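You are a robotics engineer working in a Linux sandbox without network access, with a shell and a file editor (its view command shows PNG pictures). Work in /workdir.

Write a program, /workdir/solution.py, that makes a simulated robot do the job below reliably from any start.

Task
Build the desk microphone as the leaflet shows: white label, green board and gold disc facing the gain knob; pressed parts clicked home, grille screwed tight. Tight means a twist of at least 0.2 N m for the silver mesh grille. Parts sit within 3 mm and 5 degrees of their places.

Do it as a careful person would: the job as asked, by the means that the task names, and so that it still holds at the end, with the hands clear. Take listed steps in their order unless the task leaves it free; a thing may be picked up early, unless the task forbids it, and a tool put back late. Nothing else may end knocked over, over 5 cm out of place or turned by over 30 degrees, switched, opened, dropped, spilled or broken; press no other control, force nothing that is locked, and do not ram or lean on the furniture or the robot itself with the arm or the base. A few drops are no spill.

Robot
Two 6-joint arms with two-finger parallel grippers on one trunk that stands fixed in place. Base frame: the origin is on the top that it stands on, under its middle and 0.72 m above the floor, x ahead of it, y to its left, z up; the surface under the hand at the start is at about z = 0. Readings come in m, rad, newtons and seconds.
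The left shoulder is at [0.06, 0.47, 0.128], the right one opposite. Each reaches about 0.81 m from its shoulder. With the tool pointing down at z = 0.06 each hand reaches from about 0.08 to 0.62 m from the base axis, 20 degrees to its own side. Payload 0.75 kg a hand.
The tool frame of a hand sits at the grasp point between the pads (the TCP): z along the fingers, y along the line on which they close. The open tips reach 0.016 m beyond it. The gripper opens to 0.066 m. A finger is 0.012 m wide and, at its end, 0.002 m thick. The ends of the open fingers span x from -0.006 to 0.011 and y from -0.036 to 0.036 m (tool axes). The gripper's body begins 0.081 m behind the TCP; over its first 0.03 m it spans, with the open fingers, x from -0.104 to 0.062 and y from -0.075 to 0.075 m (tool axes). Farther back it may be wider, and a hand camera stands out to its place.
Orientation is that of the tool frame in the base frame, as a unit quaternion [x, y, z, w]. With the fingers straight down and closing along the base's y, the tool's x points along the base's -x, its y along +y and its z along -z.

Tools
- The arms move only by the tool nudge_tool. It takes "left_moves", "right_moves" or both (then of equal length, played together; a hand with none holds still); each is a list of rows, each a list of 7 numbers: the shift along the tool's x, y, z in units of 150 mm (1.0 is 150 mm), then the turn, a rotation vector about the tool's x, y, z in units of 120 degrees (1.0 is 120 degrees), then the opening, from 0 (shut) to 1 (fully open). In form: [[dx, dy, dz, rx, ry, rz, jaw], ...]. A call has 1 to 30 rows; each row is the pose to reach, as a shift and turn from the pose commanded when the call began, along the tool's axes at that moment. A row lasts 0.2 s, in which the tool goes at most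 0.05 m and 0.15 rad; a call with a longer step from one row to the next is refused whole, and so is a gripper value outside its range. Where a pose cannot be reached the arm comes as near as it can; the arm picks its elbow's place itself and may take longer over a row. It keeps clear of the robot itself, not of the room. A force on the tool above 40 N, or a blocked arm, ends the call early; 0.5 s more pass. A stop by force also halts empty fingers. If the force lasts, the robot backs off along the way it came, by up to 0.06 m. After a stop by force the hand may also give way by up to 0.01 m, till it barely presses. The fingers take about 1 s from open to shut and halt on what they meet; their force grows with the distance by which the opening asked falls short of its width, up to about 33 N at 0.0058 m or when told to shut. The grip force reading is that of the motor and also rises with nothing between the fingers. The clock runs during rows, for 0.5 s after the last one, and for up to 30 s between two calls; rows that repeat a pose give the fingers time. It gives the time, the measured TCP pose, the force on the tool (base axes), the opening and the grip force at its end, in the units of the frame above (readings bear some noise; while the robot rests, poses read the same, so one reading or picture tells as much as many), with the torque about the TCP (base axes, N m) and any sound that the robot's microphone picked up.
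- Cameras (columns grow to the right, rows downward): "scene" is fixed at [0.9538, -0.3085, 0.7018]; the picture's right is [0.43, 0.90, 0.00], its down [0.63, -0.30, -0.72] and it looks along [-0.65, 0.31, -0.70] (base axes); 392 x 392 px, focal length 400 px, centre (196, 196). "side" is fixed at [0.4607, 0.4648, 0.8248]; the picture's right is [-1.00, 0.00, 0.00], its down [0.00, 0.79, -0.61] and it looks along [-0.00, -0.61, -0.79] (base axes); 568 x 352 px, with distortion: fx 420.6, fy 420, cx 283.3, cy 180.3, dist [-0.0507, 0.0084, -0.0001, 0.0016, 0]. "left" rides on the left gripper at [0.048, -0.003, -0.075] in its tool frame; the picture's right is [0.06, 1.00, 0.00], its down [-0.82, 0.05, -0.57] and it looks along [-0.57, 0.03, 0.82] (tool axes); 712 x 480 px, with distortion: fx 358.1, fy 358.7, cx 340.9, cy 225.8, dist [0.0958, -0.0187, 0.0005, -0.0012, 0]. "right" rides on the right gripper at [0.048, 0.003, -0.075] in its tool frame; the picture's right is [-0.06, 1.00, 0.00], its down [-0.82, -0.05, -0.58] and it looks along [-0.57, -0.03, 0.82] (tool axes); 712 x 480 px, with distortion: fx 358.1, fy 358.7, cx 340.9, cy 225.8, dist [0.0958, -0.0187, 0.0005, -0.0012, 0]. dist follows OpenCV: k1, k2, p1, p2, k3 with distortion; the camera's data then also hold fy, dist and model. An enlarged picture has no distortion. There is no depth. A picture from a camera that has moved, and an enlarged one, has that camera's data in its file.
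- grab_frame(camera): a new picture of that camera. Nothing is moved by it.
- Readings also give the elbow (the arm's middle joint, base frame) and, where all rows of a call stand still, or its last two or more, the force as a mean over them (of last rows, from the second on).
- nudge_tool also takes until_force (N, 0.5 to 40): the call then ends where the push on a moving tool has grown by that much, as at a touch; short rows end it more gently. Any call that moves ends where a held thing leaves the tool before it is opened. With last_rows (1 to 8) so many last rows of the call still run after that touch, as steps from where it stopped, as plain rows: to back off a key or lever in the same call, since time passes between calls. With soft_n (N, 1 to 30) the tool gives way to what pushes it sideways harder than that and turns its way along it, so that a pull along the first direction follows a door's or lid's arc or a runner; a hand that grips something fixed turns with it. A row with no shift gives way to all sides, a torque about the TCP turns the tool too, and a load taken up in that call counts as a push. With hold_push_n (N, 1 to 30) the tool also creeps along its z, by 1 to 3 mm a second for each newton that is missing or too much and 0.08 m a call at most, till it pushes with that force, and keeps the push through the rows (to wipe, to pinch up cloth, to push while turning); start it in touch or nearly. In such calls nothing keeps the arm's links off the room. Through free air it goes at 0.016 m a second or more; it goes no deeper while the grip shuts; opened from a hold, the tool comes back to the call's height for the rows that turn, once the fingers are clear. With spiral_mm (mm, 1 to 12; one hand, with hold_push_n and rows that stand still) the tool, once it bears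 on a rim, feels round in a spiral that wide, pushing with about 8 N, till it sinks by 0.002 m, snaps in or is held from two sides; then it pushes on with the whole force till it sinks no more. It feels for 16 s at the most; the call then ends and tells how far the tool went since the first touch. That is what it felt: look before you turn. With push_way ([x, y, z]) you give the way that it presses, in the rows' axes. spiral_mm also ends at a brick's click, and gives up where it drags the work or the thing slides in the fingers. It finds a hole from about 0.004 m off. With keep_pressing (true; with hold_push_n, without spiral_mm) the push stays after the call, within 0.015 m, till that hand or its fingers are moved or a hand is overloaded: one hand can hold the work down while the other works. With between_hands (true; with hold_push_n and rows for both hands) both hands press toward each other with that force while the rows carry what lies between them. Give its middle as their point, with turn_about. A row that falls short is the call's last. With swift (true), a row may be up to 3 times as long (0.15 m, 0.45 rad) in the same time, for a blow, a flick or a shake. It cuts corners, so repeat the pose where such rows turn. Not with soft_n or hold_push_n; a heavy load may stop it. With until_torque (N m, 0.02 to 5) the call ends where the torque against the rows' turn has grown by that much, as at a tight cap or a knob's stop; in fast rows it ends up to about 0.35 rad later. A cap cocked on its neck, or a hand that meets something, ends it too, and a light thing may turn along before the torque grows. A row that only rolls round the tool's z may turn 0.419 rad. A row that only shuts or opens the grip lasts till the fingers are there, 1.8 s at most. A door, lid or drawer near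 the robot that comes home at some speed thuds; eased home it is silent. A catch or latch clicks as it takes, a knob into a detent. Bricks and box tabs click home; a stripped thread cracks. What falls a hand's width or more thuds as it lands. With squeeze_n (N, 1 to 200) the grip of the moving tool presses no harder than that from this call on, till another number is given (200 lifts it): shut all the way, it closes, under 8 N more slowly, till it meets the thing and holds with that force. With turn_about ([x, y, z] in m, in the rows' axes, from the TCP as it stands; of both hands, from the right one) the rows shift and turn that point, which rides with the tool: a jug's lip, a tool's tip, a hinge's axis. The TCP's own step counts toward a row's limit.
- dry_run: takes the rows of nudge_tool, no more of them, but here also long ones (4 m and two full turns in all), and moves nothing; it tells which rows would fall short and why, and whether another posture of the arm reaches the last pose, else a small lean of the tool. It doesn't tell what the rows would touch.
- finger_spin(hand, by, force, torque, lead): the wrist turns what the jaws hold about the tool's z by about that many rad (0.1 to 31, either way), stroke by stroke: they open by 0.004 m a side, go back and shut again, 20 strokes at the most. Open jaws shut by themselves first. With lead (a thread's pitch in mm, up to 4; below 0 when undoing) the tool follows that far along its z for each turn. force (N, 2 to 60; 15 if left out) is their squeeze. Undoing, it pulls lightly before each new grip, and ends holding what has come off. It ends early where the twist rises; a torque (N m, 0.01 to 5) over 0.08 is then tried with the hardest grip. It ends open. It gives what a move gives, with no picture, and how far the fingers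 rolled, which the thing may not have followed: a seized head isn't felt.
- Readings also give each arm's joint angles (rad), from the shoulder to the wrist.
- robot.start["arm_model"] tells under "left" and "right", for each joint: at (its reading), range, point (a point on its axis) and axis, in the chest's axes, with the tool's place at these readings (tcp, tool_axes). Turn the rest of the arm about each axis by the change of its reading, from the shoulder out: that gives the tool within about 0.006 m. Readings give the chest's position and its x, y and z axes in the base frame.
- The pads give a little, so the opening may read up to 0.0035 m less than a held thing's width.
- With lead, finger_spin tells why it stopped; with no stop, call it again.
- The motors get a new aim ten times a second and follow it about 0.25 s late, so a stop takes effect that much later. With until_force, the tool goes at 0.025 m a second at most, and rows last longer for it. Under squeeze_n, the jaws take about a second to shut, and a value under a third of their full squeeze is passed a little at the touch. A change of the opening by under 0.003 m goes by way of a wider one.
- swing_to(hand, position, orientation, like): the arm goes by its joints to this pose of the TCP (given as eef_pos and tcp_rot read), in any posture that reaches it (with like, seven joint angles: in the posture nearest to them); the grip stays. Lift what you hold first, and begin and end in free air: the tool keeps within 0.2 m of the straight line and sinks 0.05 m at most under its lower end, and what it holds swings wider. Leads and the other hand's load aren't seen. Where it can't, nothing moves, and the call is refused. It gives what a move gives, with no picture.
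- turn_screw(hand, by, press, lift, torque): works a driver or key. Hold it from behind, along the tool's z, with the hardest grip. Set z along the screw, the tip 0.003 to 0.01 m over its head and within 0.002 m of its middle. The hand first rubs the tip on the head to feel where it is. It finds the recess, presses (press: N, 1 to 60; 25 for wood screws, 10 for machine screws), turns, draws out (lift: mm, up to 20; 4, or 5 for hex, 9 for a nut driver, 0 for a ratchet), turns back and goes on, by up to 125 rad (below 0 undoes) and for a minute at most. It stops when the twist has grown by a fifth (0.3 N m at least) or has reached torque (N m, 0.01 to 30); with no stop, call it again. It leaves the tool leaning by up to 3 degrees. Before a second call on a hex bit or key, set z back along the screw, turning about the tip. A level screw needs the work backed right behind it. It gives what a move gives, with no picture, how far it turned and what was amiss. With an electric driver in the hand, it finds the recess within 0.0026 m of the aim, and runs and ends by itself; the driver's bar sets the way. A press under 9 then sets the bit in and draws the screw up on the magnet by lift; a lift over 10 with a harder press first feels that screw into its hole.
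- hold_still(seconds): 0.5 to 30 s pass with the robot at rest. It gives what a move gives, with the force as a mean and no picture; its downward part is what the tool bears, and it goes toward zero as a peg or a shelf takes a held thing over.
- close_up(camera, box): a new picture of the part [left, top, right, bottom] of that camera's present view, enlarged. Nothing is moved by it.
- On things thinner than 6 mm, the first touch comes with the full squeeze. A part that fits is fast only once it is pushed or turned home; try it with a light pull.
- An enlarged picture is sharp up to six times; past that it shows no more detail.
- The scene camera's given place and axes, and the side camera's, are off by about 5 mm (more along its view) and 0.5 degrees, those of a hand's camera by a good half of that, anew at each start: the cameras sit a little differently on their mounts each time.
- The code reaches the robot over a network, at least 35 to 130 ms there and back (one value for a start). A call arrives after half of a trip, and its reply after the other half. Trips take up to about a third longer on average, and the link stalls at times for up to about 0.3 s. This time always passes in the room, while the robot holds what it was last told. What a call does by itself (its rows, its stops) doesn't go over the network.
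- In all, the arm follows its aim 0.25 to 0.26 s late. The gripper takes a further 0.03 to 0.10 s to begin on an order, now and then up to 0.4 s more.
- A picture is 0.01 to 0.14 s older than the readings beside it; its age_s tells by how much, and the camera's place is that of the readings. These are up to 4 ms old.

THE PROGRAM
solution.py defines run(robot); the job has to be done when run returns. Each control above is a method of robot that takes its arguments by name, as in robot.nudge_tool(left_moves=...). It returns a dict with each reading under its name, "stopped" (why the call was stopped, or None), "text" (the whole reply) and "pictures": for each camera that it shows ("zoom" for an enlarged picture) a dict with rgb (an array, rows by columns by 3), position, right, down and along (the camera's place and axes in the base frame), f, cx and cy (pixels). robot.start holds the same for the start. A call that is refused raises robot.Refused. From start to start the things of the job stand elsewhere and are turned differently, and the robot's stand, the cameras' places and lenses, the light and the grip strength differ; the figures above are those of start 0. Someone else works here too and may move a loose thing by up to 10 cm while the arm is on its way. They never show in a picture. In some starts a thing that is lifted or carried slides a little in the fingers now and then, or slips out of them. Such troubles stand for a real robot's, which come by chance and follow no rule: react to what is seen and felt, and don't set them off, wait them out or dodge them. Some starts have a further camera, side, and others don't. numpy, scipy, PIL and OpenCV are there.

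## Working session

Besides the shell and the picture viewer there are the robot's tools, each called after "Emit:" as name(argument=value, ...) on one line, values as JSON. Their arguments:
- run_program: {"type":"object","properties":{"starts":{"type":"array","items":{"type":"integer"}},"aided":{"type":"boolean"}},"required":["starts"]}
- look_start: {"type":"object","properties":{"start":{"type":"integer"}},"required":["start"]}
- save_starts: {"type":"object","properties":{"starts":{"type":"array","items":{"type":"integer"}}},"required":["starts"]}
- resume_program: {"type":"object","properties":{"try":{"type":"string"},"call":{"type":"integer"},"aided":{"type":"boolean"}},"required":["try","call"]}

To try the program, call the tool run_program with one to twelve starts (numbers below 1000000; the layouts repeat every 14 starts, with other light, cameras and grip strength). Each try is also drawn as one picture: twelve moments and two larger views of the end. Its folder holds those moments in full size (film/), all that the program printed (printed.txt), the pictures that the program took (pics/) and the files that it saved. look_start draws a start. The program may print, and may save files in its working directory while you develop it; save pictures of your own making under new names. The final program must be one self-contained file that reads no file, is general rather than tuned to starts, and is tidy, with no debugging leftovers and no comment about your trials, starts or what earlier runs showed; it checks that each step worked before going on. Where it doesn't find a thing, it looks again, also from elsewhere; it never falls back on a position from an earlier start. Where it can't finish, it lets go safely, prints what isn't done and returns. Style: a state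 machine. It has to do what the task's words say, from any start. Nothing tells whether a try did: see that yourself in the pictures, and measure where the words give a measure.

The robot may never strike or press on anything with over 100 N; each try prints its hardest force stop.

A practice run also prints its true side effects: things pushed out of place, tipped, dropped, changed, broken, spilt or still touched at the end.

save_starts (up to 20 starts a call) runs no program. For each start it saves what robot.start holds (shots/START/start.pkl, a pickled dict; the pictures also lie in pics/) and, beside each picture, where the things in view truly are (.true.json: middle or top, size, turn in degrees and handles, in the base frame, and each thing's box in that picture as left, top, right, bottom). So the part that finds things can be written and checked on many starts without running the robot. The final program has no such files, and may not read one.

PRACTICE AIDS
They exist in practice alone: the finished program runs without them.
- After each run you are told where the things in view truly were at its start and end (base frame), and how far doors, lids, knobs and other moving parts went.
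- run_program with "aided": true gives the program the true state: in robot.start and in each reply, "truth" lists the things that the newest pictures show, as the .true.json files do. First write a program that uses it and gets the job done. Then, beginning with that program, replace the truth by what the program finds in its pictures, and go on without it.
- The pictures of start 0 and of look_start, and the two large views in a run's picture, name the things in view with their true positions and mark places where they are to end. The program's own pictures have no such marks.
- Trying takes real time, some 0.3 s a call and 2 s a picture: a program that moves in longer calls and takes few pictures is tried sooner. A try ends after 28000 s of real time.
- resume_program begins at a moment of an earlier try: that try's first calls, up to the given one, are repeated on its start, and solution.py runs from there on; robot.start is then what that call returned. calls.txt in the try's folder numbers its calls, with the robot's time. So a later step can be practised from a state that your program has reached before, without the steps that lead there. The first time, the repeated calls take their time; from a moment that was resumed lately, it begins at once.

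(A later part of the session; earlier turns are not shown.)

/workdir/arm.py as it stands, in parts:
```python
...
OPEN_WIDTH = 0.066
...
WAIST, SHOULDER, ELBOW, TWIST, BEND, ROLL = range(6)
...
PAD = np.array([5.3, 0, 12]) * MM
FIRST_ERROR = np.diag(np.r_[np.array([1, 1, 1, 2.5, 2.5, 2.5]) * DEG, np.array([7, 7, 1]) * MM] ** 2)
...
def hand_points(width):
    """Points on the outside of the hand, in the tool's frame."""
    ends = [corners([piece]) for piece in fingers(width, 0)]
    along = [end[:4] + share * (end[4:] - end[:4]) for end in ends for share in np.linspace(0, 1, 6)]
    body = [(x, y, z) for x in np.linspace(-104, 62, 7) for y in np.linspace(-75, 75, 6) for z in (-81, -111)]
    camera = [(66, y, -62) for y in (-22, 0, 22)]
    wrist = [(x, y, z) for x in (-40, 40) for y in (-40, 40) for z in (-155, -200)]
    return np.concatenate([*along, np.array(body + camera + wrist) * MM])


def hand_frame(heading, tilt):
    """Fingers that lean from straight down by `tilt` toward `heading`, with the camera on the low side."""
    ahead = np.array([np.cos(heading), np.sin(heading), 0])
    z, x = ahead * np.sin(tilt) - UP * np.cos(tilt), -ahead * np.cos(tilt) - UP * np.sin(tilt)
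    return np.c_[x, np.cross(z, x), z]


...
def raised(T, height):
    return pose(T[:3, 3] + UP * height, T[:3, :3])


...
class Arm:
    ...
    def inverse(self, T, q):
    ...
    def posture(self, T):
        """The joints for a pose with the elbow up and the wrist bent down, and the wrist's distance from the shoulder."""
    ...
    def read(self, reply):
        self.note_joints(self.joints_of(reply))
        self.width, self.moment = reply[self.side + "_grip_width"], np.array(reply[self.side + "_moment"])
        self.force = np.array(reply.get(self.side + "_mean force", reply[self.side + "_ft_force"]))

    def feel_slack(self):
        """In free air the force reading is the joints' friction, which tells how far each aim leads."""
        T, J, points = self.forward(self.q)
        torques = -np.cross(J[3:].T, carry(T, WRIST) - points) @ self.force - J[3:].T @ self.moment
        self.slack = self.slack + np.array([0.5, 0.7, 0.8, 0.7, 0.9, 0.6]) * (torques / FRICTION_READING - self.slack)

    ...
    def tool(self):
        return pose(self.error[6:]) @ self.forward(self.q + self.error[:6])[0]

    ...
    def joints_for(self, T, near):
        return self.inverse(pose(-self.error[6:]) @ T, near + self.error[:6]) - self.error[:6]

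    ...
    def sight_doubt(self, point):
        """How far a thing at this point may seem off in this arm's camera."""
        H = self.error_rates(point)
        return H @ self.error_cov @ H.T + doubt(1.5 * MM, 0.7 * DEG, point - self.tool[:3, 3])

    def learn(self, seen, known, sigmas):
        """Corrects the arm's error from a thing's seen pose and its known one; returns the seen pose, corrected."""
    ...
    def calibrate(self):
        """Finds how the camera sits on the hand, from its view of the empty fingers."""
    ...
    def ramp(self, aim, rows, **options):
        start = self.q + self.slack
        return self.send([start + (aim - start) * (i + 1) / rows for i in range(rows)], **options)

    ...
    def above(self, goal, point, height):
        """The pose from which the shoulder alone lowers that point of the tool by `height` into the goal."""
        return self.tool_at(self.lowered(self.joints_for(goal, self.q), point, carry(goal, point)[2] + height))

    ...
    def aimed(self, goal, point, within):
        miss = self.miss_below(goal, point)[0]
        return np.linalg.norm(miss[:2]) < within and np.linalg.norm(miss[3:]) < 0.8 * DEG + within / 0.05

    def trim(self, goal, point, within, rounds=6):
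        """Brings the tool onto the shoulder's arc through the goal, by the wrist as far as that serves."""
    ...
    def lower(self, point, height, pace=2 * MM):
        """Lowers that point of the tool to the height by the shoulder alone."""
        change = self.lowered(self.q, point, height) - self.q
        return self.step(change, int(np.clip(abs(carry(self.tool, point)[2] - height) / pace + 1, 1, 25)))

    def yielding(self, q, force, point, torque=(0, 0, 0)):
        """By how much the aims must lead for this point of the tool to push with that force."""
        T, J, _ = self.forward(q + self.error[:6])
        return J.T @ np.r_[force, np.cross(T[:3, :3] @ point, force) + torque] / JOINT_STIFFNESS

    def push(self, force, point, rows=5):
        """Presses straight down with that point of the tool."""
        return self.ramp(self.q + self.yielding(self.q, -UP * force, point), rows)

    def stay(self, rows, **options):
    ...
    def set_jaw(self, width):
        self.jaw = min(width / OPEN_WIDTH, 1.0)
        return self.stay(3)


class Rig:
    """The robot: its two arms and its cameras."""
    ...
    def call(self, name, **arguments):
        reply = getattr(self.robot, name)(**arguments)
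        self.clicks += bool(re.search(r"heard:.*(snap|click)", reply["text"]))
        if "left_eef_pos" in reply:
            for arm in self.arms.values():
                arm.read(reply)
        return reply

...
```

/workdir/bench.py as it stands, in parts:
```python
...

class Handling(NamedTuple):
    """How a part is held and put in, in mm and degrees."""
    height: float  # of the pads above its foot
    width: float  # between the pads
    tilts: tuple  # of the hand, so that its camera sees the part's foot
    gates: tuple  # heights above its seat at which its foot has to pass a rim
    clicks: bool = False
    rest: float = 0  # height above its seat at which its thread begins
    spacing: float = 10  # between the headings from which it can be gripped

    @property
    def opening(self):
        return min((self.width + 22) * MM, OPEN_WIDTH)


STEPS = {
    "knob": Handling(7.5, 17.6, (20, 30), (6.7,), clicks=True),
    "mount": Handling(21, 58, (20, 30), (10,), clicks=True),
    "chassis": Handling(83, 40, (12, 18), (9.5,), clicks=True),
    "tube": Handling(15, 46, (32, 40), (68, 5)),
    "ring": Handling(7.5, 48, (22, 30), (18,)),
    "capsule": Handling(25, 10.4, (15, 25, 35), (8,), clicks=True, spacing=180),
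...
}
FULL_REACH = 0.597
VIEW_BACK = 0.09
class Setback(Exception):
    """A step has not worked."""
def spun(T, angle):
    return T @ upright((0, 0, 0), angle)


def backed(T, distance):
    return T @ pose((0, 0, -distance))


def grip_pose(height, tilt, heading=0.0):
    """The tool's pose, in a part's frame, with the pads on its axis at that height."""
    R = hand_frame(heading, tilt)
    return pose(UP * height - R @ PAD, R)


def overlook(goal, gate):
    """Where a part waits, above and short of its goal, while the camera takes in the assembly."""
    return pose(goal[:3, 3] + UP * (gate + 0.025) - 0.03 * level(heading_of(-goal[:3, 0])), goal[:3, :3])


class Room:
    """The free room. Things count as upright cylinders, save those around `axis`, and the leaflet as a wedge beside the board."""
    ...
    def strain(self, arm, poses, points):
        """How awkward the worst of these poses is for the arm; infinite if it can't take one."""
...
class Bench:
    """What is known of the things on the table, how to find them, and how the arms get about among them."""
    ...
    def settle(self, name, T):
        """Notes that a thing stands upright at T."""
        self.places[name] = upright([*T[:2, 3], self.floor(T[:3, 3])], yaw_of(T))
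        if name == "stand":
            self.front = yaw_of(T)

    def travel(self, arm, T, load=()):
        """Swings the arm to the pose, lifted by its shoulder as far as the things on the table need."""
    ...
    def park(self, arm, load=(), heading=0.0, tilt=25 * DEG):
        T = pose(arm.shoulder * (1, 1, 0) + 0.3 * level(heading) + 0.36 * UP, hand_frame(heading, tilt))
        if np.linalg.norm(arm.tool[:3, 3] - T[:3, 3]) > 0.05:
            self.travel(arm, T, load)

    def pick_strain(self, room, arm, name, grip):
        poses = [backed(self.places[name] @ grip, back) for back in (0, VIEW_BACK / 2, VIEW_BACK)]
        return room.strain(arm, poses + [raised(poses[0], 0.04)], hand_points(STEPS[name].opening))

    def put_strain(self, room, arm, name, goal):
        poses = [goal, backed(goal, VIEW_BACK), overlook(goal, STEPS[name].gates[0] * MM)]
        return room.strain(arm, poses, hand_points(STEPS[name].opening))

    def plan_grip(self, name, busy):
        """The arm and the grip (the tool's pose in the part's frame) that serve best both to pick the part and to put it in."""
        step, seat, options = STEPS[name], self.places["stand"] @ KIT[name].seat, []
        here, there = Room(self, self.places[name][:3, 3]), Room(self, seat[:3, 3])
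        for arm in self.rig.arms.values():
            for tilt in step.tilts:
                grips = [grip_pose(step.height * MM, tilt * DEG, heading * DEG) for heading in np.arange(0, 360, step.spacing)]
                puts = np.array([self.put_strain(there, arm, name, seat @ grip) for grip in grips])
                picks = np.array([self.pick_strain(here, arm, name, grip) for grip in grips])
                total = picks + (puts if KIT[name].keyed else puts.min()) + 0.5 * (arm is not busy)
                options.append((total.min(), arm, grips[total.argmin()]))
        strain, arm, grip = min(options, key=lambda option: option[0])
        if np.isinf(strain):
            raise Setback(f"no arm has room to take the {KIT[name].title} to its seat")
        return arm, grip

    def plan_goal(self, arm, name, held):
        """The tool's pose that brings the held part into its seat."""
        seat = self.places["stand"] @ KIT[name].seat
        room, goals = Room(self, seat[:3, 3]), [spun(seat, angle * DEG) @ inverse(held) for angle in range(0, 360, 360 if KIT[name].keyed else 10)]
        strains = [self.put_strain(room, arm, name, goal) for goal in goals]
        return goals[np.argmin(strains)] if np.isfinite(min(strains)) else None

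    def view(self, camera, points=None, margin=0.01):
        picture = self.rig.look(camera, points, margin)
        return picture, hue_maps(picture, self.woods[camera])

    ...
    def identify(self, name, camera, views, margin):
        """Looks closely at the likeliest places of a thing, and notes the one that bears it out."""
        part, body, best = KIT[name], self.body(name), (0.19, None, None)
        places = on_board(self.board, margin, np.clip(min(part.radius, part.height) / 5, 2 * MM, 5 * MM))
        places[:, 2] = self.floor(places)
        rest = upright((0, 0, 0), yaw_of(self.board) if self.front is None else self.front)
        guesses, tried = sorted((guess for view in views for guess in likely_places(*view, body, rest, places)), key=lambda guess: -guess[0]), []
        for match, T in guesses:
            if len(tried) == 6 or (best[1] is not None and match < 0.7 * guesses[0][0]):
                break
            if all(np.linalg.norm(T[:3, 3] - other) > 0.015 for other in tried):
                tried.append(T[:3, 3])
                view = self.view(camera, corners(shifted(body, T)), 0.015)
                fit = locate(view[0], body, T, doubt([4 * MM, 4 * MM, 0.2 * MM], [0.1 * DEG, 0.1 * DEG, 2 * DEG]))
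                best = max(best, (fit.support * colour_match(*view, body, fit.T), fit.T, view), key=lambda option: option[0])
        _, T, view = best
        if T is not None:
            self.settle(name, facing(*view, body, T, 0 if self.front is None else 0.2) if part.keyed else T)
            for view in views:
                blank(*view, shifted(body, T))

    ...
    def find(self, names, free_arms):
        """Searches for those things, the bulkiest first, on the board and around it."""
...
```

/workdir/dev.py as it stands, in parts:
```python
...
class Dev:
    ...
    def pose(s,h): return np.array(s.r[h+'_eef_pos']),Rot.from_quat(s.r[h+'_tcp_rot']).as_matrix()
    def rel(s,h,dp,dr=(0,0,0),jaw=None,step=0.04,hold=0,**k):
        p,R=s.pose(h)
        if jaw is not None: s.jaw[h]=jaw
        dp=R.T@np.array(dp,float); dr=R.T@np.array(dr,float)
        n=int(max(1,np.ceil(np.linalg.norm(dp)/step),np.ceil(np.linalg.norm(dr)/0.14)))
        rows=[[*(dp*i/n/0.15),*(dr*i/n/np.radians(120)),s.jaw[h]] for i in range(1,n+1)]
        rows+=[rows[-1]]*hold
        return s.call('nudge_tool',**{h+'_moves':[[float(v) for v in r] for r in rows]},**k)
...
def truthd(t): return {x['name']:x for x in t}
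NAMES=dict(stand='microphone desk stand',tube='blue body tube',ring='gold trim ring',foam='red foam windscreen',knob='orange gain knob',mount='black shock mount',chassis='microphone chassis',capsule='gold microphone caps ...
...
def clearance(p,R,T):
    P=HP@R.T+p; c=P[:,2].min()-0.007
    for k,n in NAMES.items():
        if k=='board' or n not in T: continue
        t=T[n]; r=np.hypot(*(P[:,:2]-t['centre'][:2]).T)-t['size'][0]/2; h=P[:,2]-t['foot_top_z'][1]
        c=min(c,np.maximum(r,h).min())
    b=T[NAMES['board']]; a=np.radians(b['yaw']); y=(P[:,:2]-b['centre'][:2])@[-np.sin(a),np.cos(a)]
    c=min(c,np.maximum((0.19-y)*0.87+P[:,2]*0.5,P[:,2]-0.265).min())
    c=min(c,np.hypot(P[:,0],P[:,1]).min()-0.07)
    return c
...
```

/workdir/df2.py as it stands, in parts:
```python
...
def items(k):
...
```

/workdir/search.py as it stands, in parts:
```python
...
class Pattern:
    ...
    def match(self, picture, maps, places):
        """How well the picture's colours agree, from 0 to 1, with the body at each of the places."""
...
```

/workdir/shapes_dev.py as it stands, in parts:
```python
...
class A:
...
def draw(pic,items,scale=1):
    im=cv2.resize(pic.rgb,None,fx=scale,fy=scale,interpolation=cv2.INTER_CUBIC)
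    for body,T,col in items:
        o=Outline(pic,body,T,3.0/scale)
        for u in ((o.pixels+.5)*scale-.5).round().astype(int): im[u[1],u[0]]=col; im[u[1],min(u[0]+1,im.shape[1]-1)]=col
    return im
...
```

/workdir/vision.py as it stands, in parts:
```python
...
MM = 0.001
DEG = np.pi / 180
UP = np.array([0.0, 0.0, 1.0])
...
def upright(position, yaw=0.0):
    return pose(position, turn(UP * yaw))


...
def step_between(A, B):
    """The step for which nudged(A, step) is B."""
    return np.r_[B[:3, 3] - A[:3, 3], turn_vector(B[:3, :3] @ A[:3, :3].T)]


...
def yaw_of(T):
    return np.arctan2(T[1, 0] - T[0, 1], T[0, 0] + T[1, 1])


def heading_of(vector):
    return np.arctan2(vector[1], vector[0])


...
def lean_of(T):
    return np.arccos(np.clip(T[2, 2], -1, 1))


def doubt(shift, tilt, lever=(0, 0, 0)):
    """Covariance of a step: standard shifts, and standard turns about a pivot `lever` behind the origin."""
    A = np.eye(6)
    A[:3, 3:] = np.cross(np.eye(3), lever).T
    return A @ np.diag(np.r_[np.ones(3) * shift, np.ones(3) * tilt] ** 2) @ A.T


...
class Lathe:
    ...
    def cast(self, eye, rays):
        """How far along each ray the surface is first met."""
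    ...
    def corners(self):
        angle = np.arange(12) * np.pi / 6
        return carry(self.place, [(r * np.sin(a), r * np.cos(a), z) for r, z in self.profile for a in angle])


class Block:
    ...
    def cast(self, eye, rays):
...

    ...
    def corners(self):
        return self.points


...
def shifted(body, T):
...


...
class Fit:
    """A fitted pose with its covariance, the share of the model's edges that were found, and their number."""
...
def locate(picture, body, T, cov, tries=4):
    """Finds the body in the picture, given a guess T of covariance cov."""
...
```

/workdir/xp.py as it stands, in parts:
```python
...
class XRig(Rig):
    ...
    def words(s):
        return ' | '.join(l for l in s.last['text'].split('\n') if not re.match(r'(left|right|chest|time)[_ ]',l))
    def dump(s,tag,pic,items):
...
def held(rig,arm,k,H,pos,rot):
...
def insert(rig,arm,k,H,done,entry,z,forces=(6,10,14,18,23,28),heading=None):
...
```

```bash
cd /workdir && python3 - <<'EOF'
s=open('bench.py').read()
a=s.index('class Handling'); b=s.index('FULL_REACH =')
s=s[:a]+'''class Handling(NamedTuple):
    """How a part is held and put in, in mm and degrees."""
    height: float  # of the pads above its foot
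    tilts: tuple  # of the hand, so that its camera sees the part's foot
    gates: tuple  # heights above its seat at which its foot has to pass a rim
    clicks: bool = False
    thread: float = 0  # height above its seat at which it begins to be screwed
    spacing: float = 10  # between the headings from which it can be gripped


STEPS = {
    "knob": Handling(7.5, (20, 30), (6.7,), clicks=True),
    "mount": Handling(21, (20, 30), (10,), clicks=True),
    "chassis": Handling(83, (12, 18), (9.5,), clicks=True),
    "tube": Handling(15, (32, 40), (68, 5)),
    "ring": Handling(7.5, (22, 30), (18,)),
    "capsule": Handling(23.5, (15, 25, 35), (8,), clicks=True, spacing=90),
    "grille": Handling(15, (32, 40), (48, 7.7), thread=3.3),
    "foam": Handling(15, (32, 40), (46.5,)),
}
'''+s[b:]
s=s.replace('''def overlook(goal, gate):''','''def span(name, grip):
    """The part's width between the pads."""
    ways = grip[:3, 1] * np.c_[[-1, 1]]
    return sum(0.1 - min(cast(KIT[name].body, carry(grip, PAD) - 0.1 * way, way[None])[0][0], 0.1) for way in ways)


def opening(name, grip):
    return min(span(name, grip) + 22 * MM, OPEN_WIDTH)


def overlook(goal, gate):''')
s=s.replace('''hand_points(STEPS[name].opening))

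    def put_strain(self, room, arm, name, goal):
        poses = [goal, backed(goal, VIEW_BACK), overlook(goal, STEPS[name].gates[0] * MM)]
        return room.strain(arm, poses, hand_points(STEPS[name].opening))''','''hand_points(opening(name, grip)))

    def put_strain(self, room, arm, name, grip):
        goal = self.places["stand"] @ KIT[name].seat @ grip
        poses = [goal, backed(goal, VIEW_BACK), overlook(goal, STEPS[name].gates[0] * MM)]
        return room.strain(arm, poses, hand_points(opening(name, grip)))''')
s=s.replace('self.put_strain(there, arm, name, seat @ grip)','self.put_strain(there, arm, name, grip)')
a=s.index('        room, goals = Room'); b=s.index('    def view(')
s=s[:a]+'''        grips = [spun(np.eye(4), angle * DEG) @ inverse(held) for angle in range(0, 360, 360 if KIT[name].keyed else 10)]
        room = Room(self, seat[:3, 3])
        strains = [self.put_strain(room, arm, name, grip) for grip in grips]
        return seat @ grips[np.argmin(strains)] if np.isfinite(min(strains)) else None

'''+s[b:]
s=s.replace('0 if self.front is None else 0.2','0 if self.front is None else 0.3')
open('bench.py','w').write(s)
s=open('arm.py').read()
s=s.replace('''    """Points on the outside of the hand, in the tool's frame."""''','''    """Points on the outside of the hand and on its camera's line of sight, in the tool's frame."""''')
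s=s.replace('''camera = [(66, y, -62) for y in (-22, 0, 22)]''','''camera = [(66, y, -62) for y in (-22, 0, 22)] + [(39, 0, -57), (31, 0, -40), (22, 0, -23)]''')
s=s.replace('''    def push(self, force, point, rows=5):
        """Presses straight down with that point of the tool."""
        return self.ramp(self.q + self.yielding(self.q, -UP * force, point), rows)
''','''    def push(self, q, force, point, rows=5, **options):
        """Aims for the joint pose, pressing straight down with that point of the tool."""
        return self.ramp(q + self.yielding(q, -UP * force, point), rows, **options)
''')
s=s.replace('''    def yielding(self, q, force, point, torque=(0, 0, 0)):''','''    def yielding(self, q, force, point):''').replace('np.cross(T[:3, :3] @ point, force) + torque]','np.cross(T[:3, :3] @ point, force)]')
open('arm.py','w').write(s)
EOF
cat > job.py <<'EOF'
from bench import *


# ---------------------------------------------------------------- the job

SETBACKS_PER_PART = 8
HOVER = 7 * MM
STROKE = 120 * DEG
TIGHT_READING = 0.42  # N m; the wrist's own friction is part of the reading


def sound(fit, support=0.3):
    return fit.support > support and fit.count > 30


class Job:
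    """A state machine. Each state is a method that returns the next one, or raises a Setback."""

    def __init__(self, robot):
        self.rig = Rig(robot)
        self.bench = Bench(self.rig)
        self.todo, self.setbacks = list(STEPS), 0
        self.arm = self.grip = self.origin = None
        self.seen = self.held = self.seat = None  # fits: the loose part, the part in the tool's frame, its seat
        self.gates, self.clicks = [], 0

    def run(self, state):
        while state:
            try:
                state = state()
            except (Setback, self.rig.robot.Refused) as trouble:
                print(f"Setback: {trouble}")
                self.setbacks += 1
                endings = {self.give_up: self.finish, self.finish: self.report}
                state = endings.get(state, self.recover if self.setbacks <= SETBACKS_PER_PART else self.give_up)

    @property
    def name(self):
        return self.todo[0]

    @property
    def part(self):
        return KIT[self.name]

    @property
    def step(self):
        return STEPS[self.name]

    # ------------------------------------------------------------ seeing

    def look(self, points, cov):
        """A picture from the working hand that takes in the points, with room for their doubt."""
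        picture = self.rig.look(self.arm.side, points, 5 * MM + 2.5 * np.sqrt(np.diag(cov)[:3].max()))
        if self.held:
            picture.screen += shifted(self.part.body, self.arm.tool @ self.held.T)
        return picture

    def discover(self, name, frame=np.eye(4)):
        """Sights a thing at its place, and corrects that place and the arm's error. Gives the fit of a frame on the thing."""
        body, T = shifted(self.bench.body(name), inverse(frame)), self.bench.places[name] @ frame
        for unsure in (4 * MM, 20 * MM):
            sigmas = [unsure, unsure, 0.2 * MM, 0, 0, unsure / 0.1]
            cov = self.arm.sight_doubt(T[:3, 3]) + np.diag(np.square(sigmas))
            fit = locate(self.look(corners(shifted(body, T)), cov), body, T, cov)
            if sound(fit):
                fit.T = self.arm.learn(fit.T, T, sigmas[:5] + [sigmas[5] if KIT[name].keyed else 9])
                self.bench.settle(name, fit.T @ inverse(frame))
                return fit
        del self.bench.places[name]
        self.arm.error_cov = self.arm.error_cov + FIRST_ERROR / 4
        raise Setback(f"the {KIT[name].title} isn't where it was")

    def follow_up(self, body, fit):
        """Sights a body anew after a short move."""
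        cov = fit.cov + doubt(1.2 * MM, 0.6 * DEG)
        new = locate(self.look(corners(shifted(body, fit.T)), cov), body, fit.T, cov)
        if not sound(new, 0.2):
            raise Setback(f"the camera has lost the {self.part.title}")
        return new

    def holding(self):
        return self.held is not None and abs(self.arm.width - span(self.name, self.grip) + 1 * MM) < 4 * MM

    def load(self):
        return corners(shifted(self.part.body, self.held.T)) if self.held else ()

    def refit_held(self, points=(), beside=()):
        """Finds how the part sits in the fingers, in a picture that also shows the points. Gives the picture."""
        arm, body = self.arm, self.part.body
        if not self.holding():
            raise Setback(f"the {self.part.title} isn't in the fingers")
        picture = self.rig.look(arm.side, np.array([*carry(arm.tool, self.load()), *points]), 8 * MM)
        T, fingers_only = arm.tool @ self.held.T, picture.screen
        picture.screen = fingers_only + list(beside)
        lever = T[:3, 3] - carry(arm.tool, PAD)
        fit = locate(picture, body, T, doubt(0.7 * MM, 1.2 * DEG, lever))
        if fit.support < 0.8 * self.held.support:
            fit = max(fit, locate(picture, body, T, doubt(3 * MM, 6 * DEG, lever)), key=lambda option: option.support + 0.04 * (option is fit))
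        if not sound(fit, 0.15):
            raise Setback(f"the camera doesn't see how the {self.part.title} sits in the fingers")
        self.held = Fit(inverse(arm.tool) @ fit.T, fit.cov, fit.support)
        picture.screen = fingers_only + shifted(body, fit.T)
        return picture

    def measure(self):
        """Sights the held part and its seat in one picture. Gives the part's height above the seat."""
        body, cov = shifted(self.bench.body("stand"), inverse(self.part.seat)), self.seat.cov + doubt(0.6 * MM, 0.3 * DEG)
        around = carry(self.seat.T, [(x, y, z) for x in (-0.035, 0.035) for y in (-0.035, 0.035) for z in (-0.025, 0.01)])
        fit = locate(self.refit_held(around, shifted(body, self.seat.T)), body, self.seat.T, cov)
        self.seat = fit if sound(fit) else Fit(self.seat.T, cov)
        return self.gap()

    def gap(self):
        return (inverse(self.seat.T) @ self.arm.tool @ self.held.T)[2, 3]

    # ------------------------------------------------------------ moving

    def goal(self, gap):
        """The tool's pose that holds the part in line with its seat, that far above it."""
        T = self.seat.T @ pose((0, 0, gap))
        if not self.part.keyed:
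            T = spun(T, yaw_of(inverse(T) @ self.arm.tool @ self.held.T))
        return T @ inverse(self.held.T)

    def move(self, T, shift=0.012):
        if self.arm.move(T, shift)["stopped"]:
            raise Setback(f"the {self.arm.side} arm was stopped")

    def descend(self, goal, point, rounds=3):
        for _ in range(rounds):
            if (carry(self.arm.tool, point) - carry(goal, point))[2] > 0.7 * MM:
                self.arm.lower(point, carry(goal, point)[2])
                self.arm.feel_slack()

    def close_in(self, body, grip, point):
        """Brings the open fingers round a sighted body, and shuts them."""
        def goal():
            at = carry(grip, point)
            return pose(carry(self.seen.T, at) - turn(UP * yaw_of(self.seen.T)) @ at, turn(UP * yaw_of(self.seen.T))) @ grip

        for back in (0.035, 0):
            self.move(self.arm.above(backed(goal(), back), point, HOVER))
            self.seen = self.follow_up(body, self.seen)
        self.arm.trim(goal(), point, 0.5 * MM)
        self.descend(goal(), point)
        self.seen = self.follow_up(body, self.seen)
        self.arm.set_jaw(0)

    def slide_to(self, gap):
        """Moves the part along its seat's axis until it hovers over that height."""
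        for _ in range(6):
            reach = max(gap, self.gap() - HOVER - 0.02)
            self.move(self.arm.above(self.goal(reach), self.held.T[:3, 3], HOVER), 0.006)
            if self.measure() < gap + HOVER + 5 * MM:
                return
        raise Setback(f"the {self.part.title} doesn't slide down")

    def push_until(self, done, forces):
        for force in forces:
            if done():
                break
            self.arm.push(self.arm.joints_for(self.goal(self.gap()), self.arm.q), force, self.held.T[:3, 3])
            self.measure()
        return done()

    def let_go(self, width):
        self.arm.ramp(self.arm.q, 3)
        self.arm.set_jaw(width)
        self.held = None
        self.move(backed(self.arm.tool, 0.025), 0.008)

    def employ(self, arm):
        """Makes this the working arm; at its first use it finds its bearings from the stand."""
        for other in self.rig.arms.values():
            if other is not arm:
                self.bench.park(other)
        self.arm = arm
        if not arm.oriented:
            stand = self.bench.places["stand"][:3, 3]
            top = corners(self.bench.body("stand"))[:, 2].max()
            view = pose(stand) @ grip_pose(max(top, 0.09), 25 * DEG, heading_of(stand - arm.shoulder))
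            arm.jaw = 1.0
            self.bench.travel(arm, view @ pose((0.035, 0, -0.09)))
            if not arm.calibrate():
                raise Setback(f"the {arm.side} camera doesn't make out its fingers")
            self.discover("stand")
            arm.oriented = True

    # ------------------------------------------------------------ states

    def search(self):
        """Looks, with the arms out of the way, for all the things whose places aren't known."""
        for arm in self.rig.arms.values():
            self.bench.park(arm, self.load() if arm is self.arm else ())
        loose = [name for name in self.todo[bool(self.held):] if name not in self.bench.seats]
        free_arms = [arm for arm in self.rig.arms.values() if not (self.held and arm is self.arm)]
        self.bench.find([name for name in ["stand", *loose] if name not in self.bench.places], free_arms)
        for name in ("stand", self.name):
            if name in ["stand", *loose] and name not in self.bench.places:
                raise Setback(f"the {KIT[name].title} is nowhere to be seen")
        return self.choose

    def choose(self):
        if not self.todo:
            return self.finish
        if "stand" not in self.bench.places:
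            return self.search
        if self.held:
            return self.carry
        if self.name in self.bench.seats:
            return self.screw if self.step.thread else self.advance
        if self.name not in self.bench.places:
            return self.search
        arm, self.grip = self.bench.plan_grip(self.name, self.arm)
        self.employ(arm)
        return self.approach

    def approach(self):
        self.origin = self.bench.places[self.name]
        self.arm.jaw = opening(self.name, self.grip) / OPEN_WIDTH
        self.bench.travel(self.arm, backed(self.origin @ self.grip, VIEW_BACK))
        self.seen = self.discover(self.name)
        if np.linalg.norm(self.seen.T[:3, 3] - self.origin[:3, 3]) > 0.015:
            raise Setback(f"the {self.part.title} has shifted")
        return self.grasp

    def grasp(self):
        self.close_in(self.part.body, self.grip, PAD)
        self.held = Fit(inverse(self.arm.tool) @ self.seen.T, self.seen.cov, 1.0)
        if not self.holding():
            raise Setback(f"the fingers have missed the {self.part.title}")
        self.bench.places.pop(self.name, None)
        self.move(raised(self.arm.tool, max(0.04, self.step.gates[0] * MM + 0.01)), 0.01)
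        self.refit_held()
        return self.carry

    def carry(self):
        goal = self.bench.plan_goal(self.arm, self.name, self.held.T)
        if goal is None:
            self.put_back()
            raise Setback(f"the {self.part.title} has to be gripped anew")
        self.bench.travel(self.arm, overlook(goal, self.step.gates[0] * MM), self.load())
        self.refit_held()
        self.seat = self.discover("stand", self.part.seat)
        self.gates, self.clicks = [gate * MM for gate in self.step.gates], self.rig.clicks
        return self.align

    def align(self):
        gate = self.gates[0]
        self.slide_to(gate)
        for _ in range(4):
            if self.arm.aimed(self.goal(gate), self.held.T[:3, 3], 0.7 * MM):
                break
            self.arm.trim(self.goal(gate), self.held.T[:3, 3], 0.4 * MM)
            self.measure()
        return self.enter

    def enter(self):
        gate, rest = self.gates.pop(0), self.step.thread * MM
        self.descend(self.goal(max(gate - 5 * MM, rest)), self.held.T[:3, 3], 1)
        self.measure()
        if not self.push_until(lambda: self.gap() < gate - 2.5 * MM or self.rig.clicks > self.clicks, (7, 11, 15)):
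            raise Setback(f"the {self.part.title} has caught on a rim")
        return self.align if self.gates else self.press

    def press(self):
        rest = self.step.thread * MM
        if self.gap() > rest + HOVER + 5 * MM:
            self.slide_to(rest)
        if self.gap() > rest + 3 * MM:
            self.descend(self.goal(rest), self.held.T[:3, 3], 1)
            self.measure()
        if self.step.clicks:
            home = self.push_until(lambda: self.rig.clicks > self.clicks, (10, 15, 20, 25, 25))
        else:
            self.push_until(lambda: False, (7,))
            home = self.push_until(lambda: self.gap() < rest + 2 * MM, (11, 15, 19))
        if not home:
            raise Setback(f"the {self.part.title} doesn't go home")
        return self.release

    def release(self):
        self.grip = inverse(self.held.T)
        self.bench.seats[self.name] = self.part.seat @ pose((0, 0, self.step.thread * MM))
        self.let_go(opening(self.name, self.grip))
        self.move(backed(self.arm.tool, VIEW_BACK - 0.025))
        return self.inspect

    def seated(self, rest):
        """Whether the camera shows the part that high over its seat, and in line with it."""
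        frame, whole = self.part.seat, self.bench.body("stand")
        rest_of_it = [piece for piece in shifted(whole, inverse(frame)) if all(piece[0] is not own for own, _ in self.part.body)]
        self.seat = self.discover("stand", frame)
        T = self.seat.T @ pose((0, 0, rest))
        picture = self.rig.look(self.arm.side, corners(shifted(self.part.body, T)), 0.03)
        fingers_only = picture.screen
        picture.screen = fingers_only + shifted(self.part.body, T)
        base = locate(picture, rest_of_it, self.seat.T, doubt(1 * MM, 0.3 * DEG)).T
        picture.screen = fingers_only + shifted(rest_of_it, base)
        self.seen = locate(picture, self.part.body, base @ pose((0, 0, rest)), doubt([0.5 * MM, 0.5 * MM, 2.5 * MM], 1 * DEG))
        off = inverse(base @ pose((0, 0, rest))) @ self.seen.T
        print(f"The {self.part.title} is {np.linalg.norm(off[:3, 3]) / MM:.1f} mm and {lean_of(off) / DEG:.1f} degrees off its place.")
        return sound(self.seen, 0.2) and np.linalg.norm(off[:3, 3]) < 2.3 * MM and lean_of(off) < 4 * DEG

    def inspect(self):
        if self.seated(self.step.thread * MM) or self.step.clicks:
            return self.choose
        self.setbacks += 1
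        if self.setbacks > SETBACKS_PER_PART:
            return self.give_up
        del self.bench.seats[self.name]
        self.grip = spun(np.eye(4), yaw_of(inverse(self.seen.T) @ self.arm.tool) - yaw_of(self.grip)) @ self.grip
        return self.grasp

    def screw(self):
        """Grips the part from straight above, to turn it by the wrist."""
        frame = self.bench.seats[self.name]
        axis = self.bench.places["stand"] @ frame
        arm = min(self.rig.arms.values(), key=lambda arm: np.linalg.norm((axis[:3, 3] - arm.shoulder)[:2]))
        heading = heading_of(axis[:3, 3] - arm.shoulder)
        self.grip = pose(UP * 0.032, hand_frame(heading - yaw_of(axis), 0))
        if arm.posture(axis @ self.grip)[1] > FULL_REACH:
            raise Setback(f"the {self.part.title} is out of reach from above")
        self.employ(arm)
        arm.jaw = 1.0
        self.bench.travel(arm, pose(axis[:3, 3]) @ backed(grip_pose(0.03, 15 * DEG, heading), VIEW_BACK - 0.02))
        self.seen = self.discover("stand", frame)
        self.close_in(shifted(self.bench.body("stand"), inverse(frame)), self.grip, np.zeros(3))
        return self.turn

    def turn(self):
        arm, q = self.arm, self.arm.q.copy()
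        for _ in range(12):
            self.roll_back(q, -STROKE)
            arm.set_jaw(0)
            if abs(arm.width - 2 * self.part.radius + 1 * MM) > 4 * MM:
                raise Setback(f"the fingers have missed the {self.part.title}")
            while q[ROLL] < STROKE - 5 * DEG:
                rows = int(np.ceil(min(STROKE - q[ROLL], STROKE) / (4.1 * DEG)))
                q[ROLL] = min(q[ROLL] + STROKE, STROKE)
                if arm.push(q, 5, np.zeros(3), rows, until_torque=0.2)["stopped"] and self.tighten(q):
                    self.roll_back(q, 0)
                    return self.check_thread
        raise Setback(f"the {self.part.title} doesn't get tight")

    def roll_back(self, q, roll):
        self.arm.ramp(self.arm.q, 2)
        self.arm.set_jaw(OPEN_WIDTH)
        while abs(roll - self.arm.q[ROLL]) > 5 * DEG:
            q[ROLL] = self.arm.q[ROLL] + np.clip(roll - self.arm.q[ROLL], -150 * DEG, 150 * DEG)
            if self.arm.ramp(q, int(abs(q[ROLL] - self.arm.q[ROLL]) / 0.13) + 2)["stopped"]:
                raise Setback(f"the {self.arm.side} arm was stopped")

    def tighten(self, q):
        """Turns on degree by degree, and tells whether the twist then shows the part to be tight."""
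        q[ROLL], twists = self.arm.q[ROLL], []
        while len(twists) < 16 and max(twists, default=0) < TIGHT_READING:
            q[ROLL] += 1 * DEG
            self.arm.push(q, 5, np.zeros(3), 3)
            twists.append(self.arm.moment[2])
        print(f"The twist reads {max(twists):.2f} N m.")
        return max(twists) >= TIGHT_READING or np.median(twists[-5:]) > 0.33

    def check_thread(self):
        axis = self.seen.T[:3, 3]
        self.move(raised(self.arm.tool, 0.02))
        self.move(pose(axis) @ backed(grip_pose(0.03, 15 * DEG, heading_of(axis - self.arm.shoulder)), VIEW_BACK - 0.02))
        self.bench.seats[self.name] = self.part.seat
        if not self.seated(0):
            raise Setback(f"the {self.part.title} isn't down on its seat")
        return self.advance

    def advance(self):
        print(f"The {self.part.title} is in place.")
        self.todo, self.setbacks, self.seat = self.todo[1:], 0, None
        return self.choose

    def recover(self):
        """Gets the hand clear, with the part if it still holds it."""
        if self.holding():
            over = self.seat is not None and np.linalg.norm((inverse(self.seat.T) @ self.arm.tool @ self.held.T)[:2, 3]) < 0.02
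            self.move(raised(self.arm.tool, max(self.step.gates[0] * MM + 0.02 - self.gap(), 0.005) if over else 0.02), 0.006)
        elif self.arm:
            self.let_go(OPEN_WIDTH if self.arm.jaw == 0 else self.arm.jaw * OPEN_WIDTH)
            if self.arm.tool[2, 3] < 0.24:
                self.move(backed(self.arm.tool, 0.04))
        return self.choose

    def put_back(self):
        """Sets the held part down where it was taken from."""
        goal = self.origin @ inverse(self.held.T)
        self.bench.travel(self.arm, raised(goal, 0.04), self.load())
        self.move(self.arm.above(goal, PAD, HOVER))
        self.descend(raised(goal, -1 * MM), PAD)
        self.bench.settle(self.name, self.arm.tool @ self.held.T)
        self.let_go(opening(self.name, self.grip))

    def give_up(self):
        self.recover()
        if self.held:
            self.put_back()
        return self.finish

    def finish(self):
        for arm in self.rig.arms.values():
            self.bench.park(arm, self.load() if arm is self.arm else ())
        return self.report

    def report(self):
        print("Not done: " + ", ".join(KIT[name].title for name in self.todo) if self.todo else "The microphone is built.")


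def run(robot):
    job = Job(robot)
    job.run(job.search)
EOF
cat > devrun.py <<'EOF'
"""dev wrapper: logs states, fits and truth; pickles the job at each state for resuming"""
import job as J, bench as B, arm as A, pickle, sys, time, traceback, os, re
from job import *
from dev import NAMES, truthd
from shapes_dev import draw
np.set_printoptions(linewidth=200,suppress=True,precision=3)
U=np.array([MM,MM,MM,DEG,DEG,DEG])
def fmt(s): return ' '.join('%.1f'%v for v in s/U)
G=dict(n=0,truth={},k=0,t=0,job=None)
LOG=None
def log(*a): print(*a,file=LOG,flush=True)
class Spy:
    def __init__(s,robot): s.robot=robot; s.start=robot.start; s.Refused=robot.Refused; s.note(robot.start)
    def note(s,r):
        for n,t in truthd(r.get('truth') or []).items():
            o=G['truth'].get(n); G['truth'][n]=t
            if o and (np.linalg.norm(np.subtract(o['centre'],t['centre']))>.004 or abs(o['tilt']-t['tilt'])>3):
                j=G['job']
                if not(j and j.held and j.todo and NAMES[j.name]==n): log('      TRUTH',G['n'],n,o['centre'],'->',t['centre'],'yaw',o['yaw'],t['yaw'],'tilt',t['tilt'])
    def __getattr__(s,name):
        def f(**k):
            r=getattr(s.robot,name)(**k); G['n']+=1; s.note(r); G['t']=r.get('time_s',G['t'])
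            if 'left_eef_pos' in r:
                w=' | '.join(l for l in r['text'].split('\n') if not re.match(r'(left|right|chest|time)[_ ]',l))
                if w.strip() or r['stopped']: log('      SAID',G['n'],w[:300])
            return r
        return f
real_locate=J.locate
def spy_locate(pic,body,T,cov,*a):
    f=real_locate(pic,body,T,cov,*a); who=sys._getframe(1).f_code.co_name; G['k']+=1
    log('    %d %s s%.2f n%d d %s'%(G['n'],who,f.support,f.count,fmt(step_between(T,f.T))))
    if G.get('dump',1):
        cv2.imwrite('o/%04d_%d_%s.jpg'%(G['n'],G['k'],who),draw(pic,[(body,f.T,(0,255,0))])[::-1,::-1,::-1],[1,88])
        pickle.dump(dict(png=cv2.imencode('.jpg',pic.rgb,[1,97])[1],camera=pic.camera,f=pic.f,centre=pic.centre,screen=pic.screen,body=body,T=T,cov=cov,fit=f.T),open('o/%04d_%d_%s.pkl'%(G['n'],G['k'],who),'wb'))
    return f
J.locate=B.locate=A.locate=spy_locate
real_measure=Job.measure
def measure(s):
    g=real_measure(s); M=inverse(s.seat.T)@s.arm.tool@s.held.T; rel=step_between(np.eye(4),M)
    if not s.part.keyed: rel[3:]=np.cross(UP,M[:3,2])
    t=G['truth'].get(NAMES[s.name]); st=G['truth'].get(NAMES['stand']); tr=''
    if t and st: tr='true z %.0f xy %s tilt %s'%((t['foot_top_z'][0]-.007-s.part.seat[2,3])/MM,(carry(inverse(upright(st['centre'],st['yaw']*DEG)),t['centre'])-s.part.seat[:3,3])[:2].__truediv__(MM).round(0),t['tilt'])
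    log('  REL',fmt(rel),'F',s.arm.force.round(0),'w',s.arm.width,tr); return g
Job.measure=measure
def wrap_state(name):
    f=getattr(Job,name)
    def g(s):
        if sys._getframe(1).f_code.co_name=='run':
            log('%d t%.0f STATE %s %s %s'%(G['n'],G['t'],name,s.todo[:1],s.arm and s.arm.side)); r=s.rig.robot; s.rig.robot=None
            if name in('choose','carry','align','screw','turn','grasp','recover','inspect','press'): pickle.dump((s,name,{k:v for k,v in G.items() if k!='job'}),open('st/%04d.pkl'%G['n'],'wb'))
            s.rig.robot=r
        try: return f(s)
        except Setback as e: log('  SETBACK',e); raise
    g.__name__=name; setattr(Job,name,g)
for n in 'search choose approach grasp carry align enter press release inspect screw turn check_thread advance recover give_up finish'.split(): wrap_state(n)
def run(robot,resume=None):
    global LOG
    LOG=open('log.txt','w'); os.makedirs('o',exist_ok=True); os.makedirs('st',exist_ok=True); t0=time.time()
    if resume:
        job,state,g=pickle.load(open('/workdir/runs/'+resume,'rb')); G.update(g); job.rig.robot=Spy(robot)
    else:
        job,state=Job(Spy(robot)),'search'
        job.rig.lenses={c:dict(p,rgb=np.zeros(p['rgb'].shape[:2],np.bool_)) for c,p in job.rig.lenses.items()}
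    G['job']=job
    try: job.run(getattr(job,state))
    except Exception: log(traceback.format_exc()); print(traceback.format_exc()[-600:])
    print('calls',G['n'],'sim %.0f real %.0f'%(G['t'],time.time()-t0))
EOF
cat > solution.py <<'EOF'
import sys; sys.path.insert(0,'/workdir')
import devrun
def run(robot): devrun.run(robot)
EOF
python3 -c "import devrun"
```

```text
(no output)
```

Emit:
run_program(starts=[0], aided=true)

```text
start 0: the program ran to its end; ended at 10 s after 3 calls; force stops 0; side effects: none; picture: runs/025_start0/film.png
truly, at the start (base frame, m): microphone desk stand middle [0.36, -0.074, 0.037], turned 136.0 degrees; blue body tube middle [0.584, -0.18, 0.032], turned 136.0 degrees; gold trim ring middle [0.315, 0.081, 0.012], turned 136.0 degrees; red foam windscreen middle [0.247, 0.148, 0.036], turned 136.0 degrees; orange gain knob middle [0.509, -0.107, 0.014], turned 136.0 degrees; black shock mount middle [0.446, -0.186, 0.023], turned 136.0 degrees; microphone chassis middle [0.514, -0.252, 0.056], turned 136.0 degrees; gold microphone capsule middle [0.246, 0.01, 0.027], turned 136.0 degrees; silver mesh grille middle [0.178, 0.076, 0.036], turned 136.0 degrees; leaflet middle [0.2, -0.284, 0.133], turned 129.0 degrees; microphone kit board middle [0.388, -0.045, 0.004], turned 136.0 degrees
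truly, at the end (base frame, m): microphone desk stand middle [0.36, -0.074, 0.037], turned 136.0 degrees; blue body tube middle [0.584, -0.18, 0.032], turned 136.0 degrees; gold trim ring middle [0.315, 0.081, 0.012], turned 136.0 degrees; red foam windscreen middle [0.247, 0.148, 0.036], turned 136.0 degrees; orange gain knob middle [0.509, -0.107, 0.014], turned 136.0 degrees; black shock mount middle [0.446, -0.186, 0.023], turned 136.0 degrees; microphone chassis middle [0.514, -0.252, 0.056], turned 136.0 degrees; gold microphone capsule middle [0.246, 0.01, 0.027], turned 136.0 degrees; silver mesh grille middle [0.178, 0.076, 0.036], turned 136.0 degrees; leaflet middle [0.2, -0.284, 0.133], turned 129.0 degrees; orange t-shirt middle [0.573, -0.514, 0.028], its own corners (two of the hem, then the upper outer ends) [[0.684, -0.469, 0.002], [0.53, -0.476, 0.001], [0.558, -0.475, 0.017], [0.657, -0.544, 0.001]], the middle of its top edge [0.509, -0.546, 0.006], 21% lying open
^^^^^^^^^^^^^^^^^^^^^^^^^^^^^^^^^^^^^^^^^^^^^^^^^^^^^^^^^^^^^^^^
  File "/workdir/arm.py", line 338, in call
    reply = getattr(self.robot, name)(**arguments)
  File "/workdir/devrun.py", line 22, in f
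    r=getattr(s.robot,name)(**k); G['n']+=1; s.note(r); G['t']=r.get('time_s',G['t'])
                                             ~~~~~~^^^
  File "/workdir/devrun.py", line 17, in note
    if o and (np.linalg.norm(np.subtract(o['centre'],t['centre']))>.004 or abs(o['tilt']-t['tilt'])>3):
                                                                               ~^^^^^^^^
KeyError: 'tilt'

calls 3 sim 10 real 10
```

```bash
cd /workdir && sed -i "s/            if o and (np.linalg.norm/            if o and 'tilt' in t and (np.linalg.norm/" devrun.py
```

```text
(no output)
```

Emit:
run_program(starts=[0], aided=true)

```text
start 0: the program ran to its end; ended at 847 s after 607 calls; force stops 1, the hardest at 40 N; side effects: dm foam is still touched; picture: runs/026_start0/film.png
truly, at the start (base frame, m): microphone desk stand middle [0.36, -0.074, 0.037], turned 136.0 degrees; blue body tube middle [0.584, -0.18, 0.032], turned 136.0 degrees; gold trim ring middle [0.315, 0.081, 0.012], turned 136.0 degrees; red foam windscreen middle [0.247, 0.148, 0.036], turned 136.0 degrees; orange gain knob middle [0.509, -0.107, 0.014], turned 136.0 degrees; black shock mount middle [0.446, -0.186, 0.023], turned 136.0 degrees; microphone chassis middle [0.514, -0.252, 0.056], turned 136.0 degrees; gold microphone capsule middle [0.246, 0.01, 0.027], turned 136.0 degrees; silver mesh grille middle [0.178, 0.076, 0.036], turned 136.0 degrees; leaflet middle [0.2, -0.284, 0.133], turned 129.0 degrees; microphone kit board middle [0.388, -0.045, 0.004], turned 136.0 degrees
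truly, at the end (base frame, m): microphone desk stand middle [0.36, -0.076, 0.039], turned 136.0 degrees; blue body tube middle [0.359, -0.079, 0.126], turned 162.0 degrees; gold trim ring middle [0.359, -0.08, 0.156], turned -138.0 degrees; red foam windscreen middle [0.357, -0.086, 0.233], turned -139.0 degrees; orange gain knob middle [0.387, -0.047, 0.035], turned 160.0 degrees; black shock mount middle [0.359, -0.077, 0.075], turned 137.0 degrees; microphone chassis middle [0.359, -0.079, 0.128], turned 136.0 degrees; gold microphone capsule middle [0.359, -0.081, 0.189], turned 137.0 degrees; silver mesh grille middle [0.359, -0.081, 0.19], turned 74.0 degrees; microphone kit board middle [0.388, -0.045, 0.004], turned 136.0 degrees; leaflet middle [0.2, -0.284, 0.133], turned 129.0 degrees; orange t-shirt middle [0.573, -0.514, 0.028], its own corners (two of the hem, then the upper outer ends) [[0.684, -0.469, 0.002], [0.53, -0.476, 0.001], [0.558, -0.475, 0.017], [0.657, -0.544, 0.001]], the middle of its top edge [0.509, -0.546, 0.006], 21% lying open
The gain knob is 0.9 mm and 0.1 degrees off its place.
The gain knob is in place.
Setback: the camera has lost the shock mount
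Setback: the shock mount has shifted
The shock mount is 1.0 mm and 0.2 degrees off its place.
The shock mount is in place.
Setback: the chassis has caught on a rim
The chassis is 0.3 mm and 0.6 degrees off its place.
The chassis is in place.
The body tube is 0.7 mm and 0.1 degrees off its place.
The body tube is in place.
The trim ring is 0.4 mm and 0.7 degrees off its place.
The trim ring is in place.
The capsule is 1.9 mm and 0.9 degrees off its place.
The capsule is in place.
The mesh grille is 1.7 mm and 0.4 degrees off its place.
The twist reads 0.42 N m.
The mesh grille is 1.3 mm and 0.4 degrees off its place.
The mesh grille is in place.
Setback: the foam windscreen has caught on a rim
Setback: the foam windscreen doesn't slide down
Setback: the desk stand isn't where it was
Setback: the foam windscreen has caught on a rim
Setback: row 1 steps farther than a row can; nothing moved
Setback: row 1 steps farther than a row can; nothing moved
Setback: row 1 steps farther than a row can; nothing moved
Setback: row 1 steps farther than a row can; nothing moved
Setback: row 1 steps farther than a row can; nothing moved
Setback: row 1 steps farther than a row can; nothing moved
Setback: the left arm was stopped on its way
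Not done: foam windscreen
calls 601 sim 847 real 1497
```

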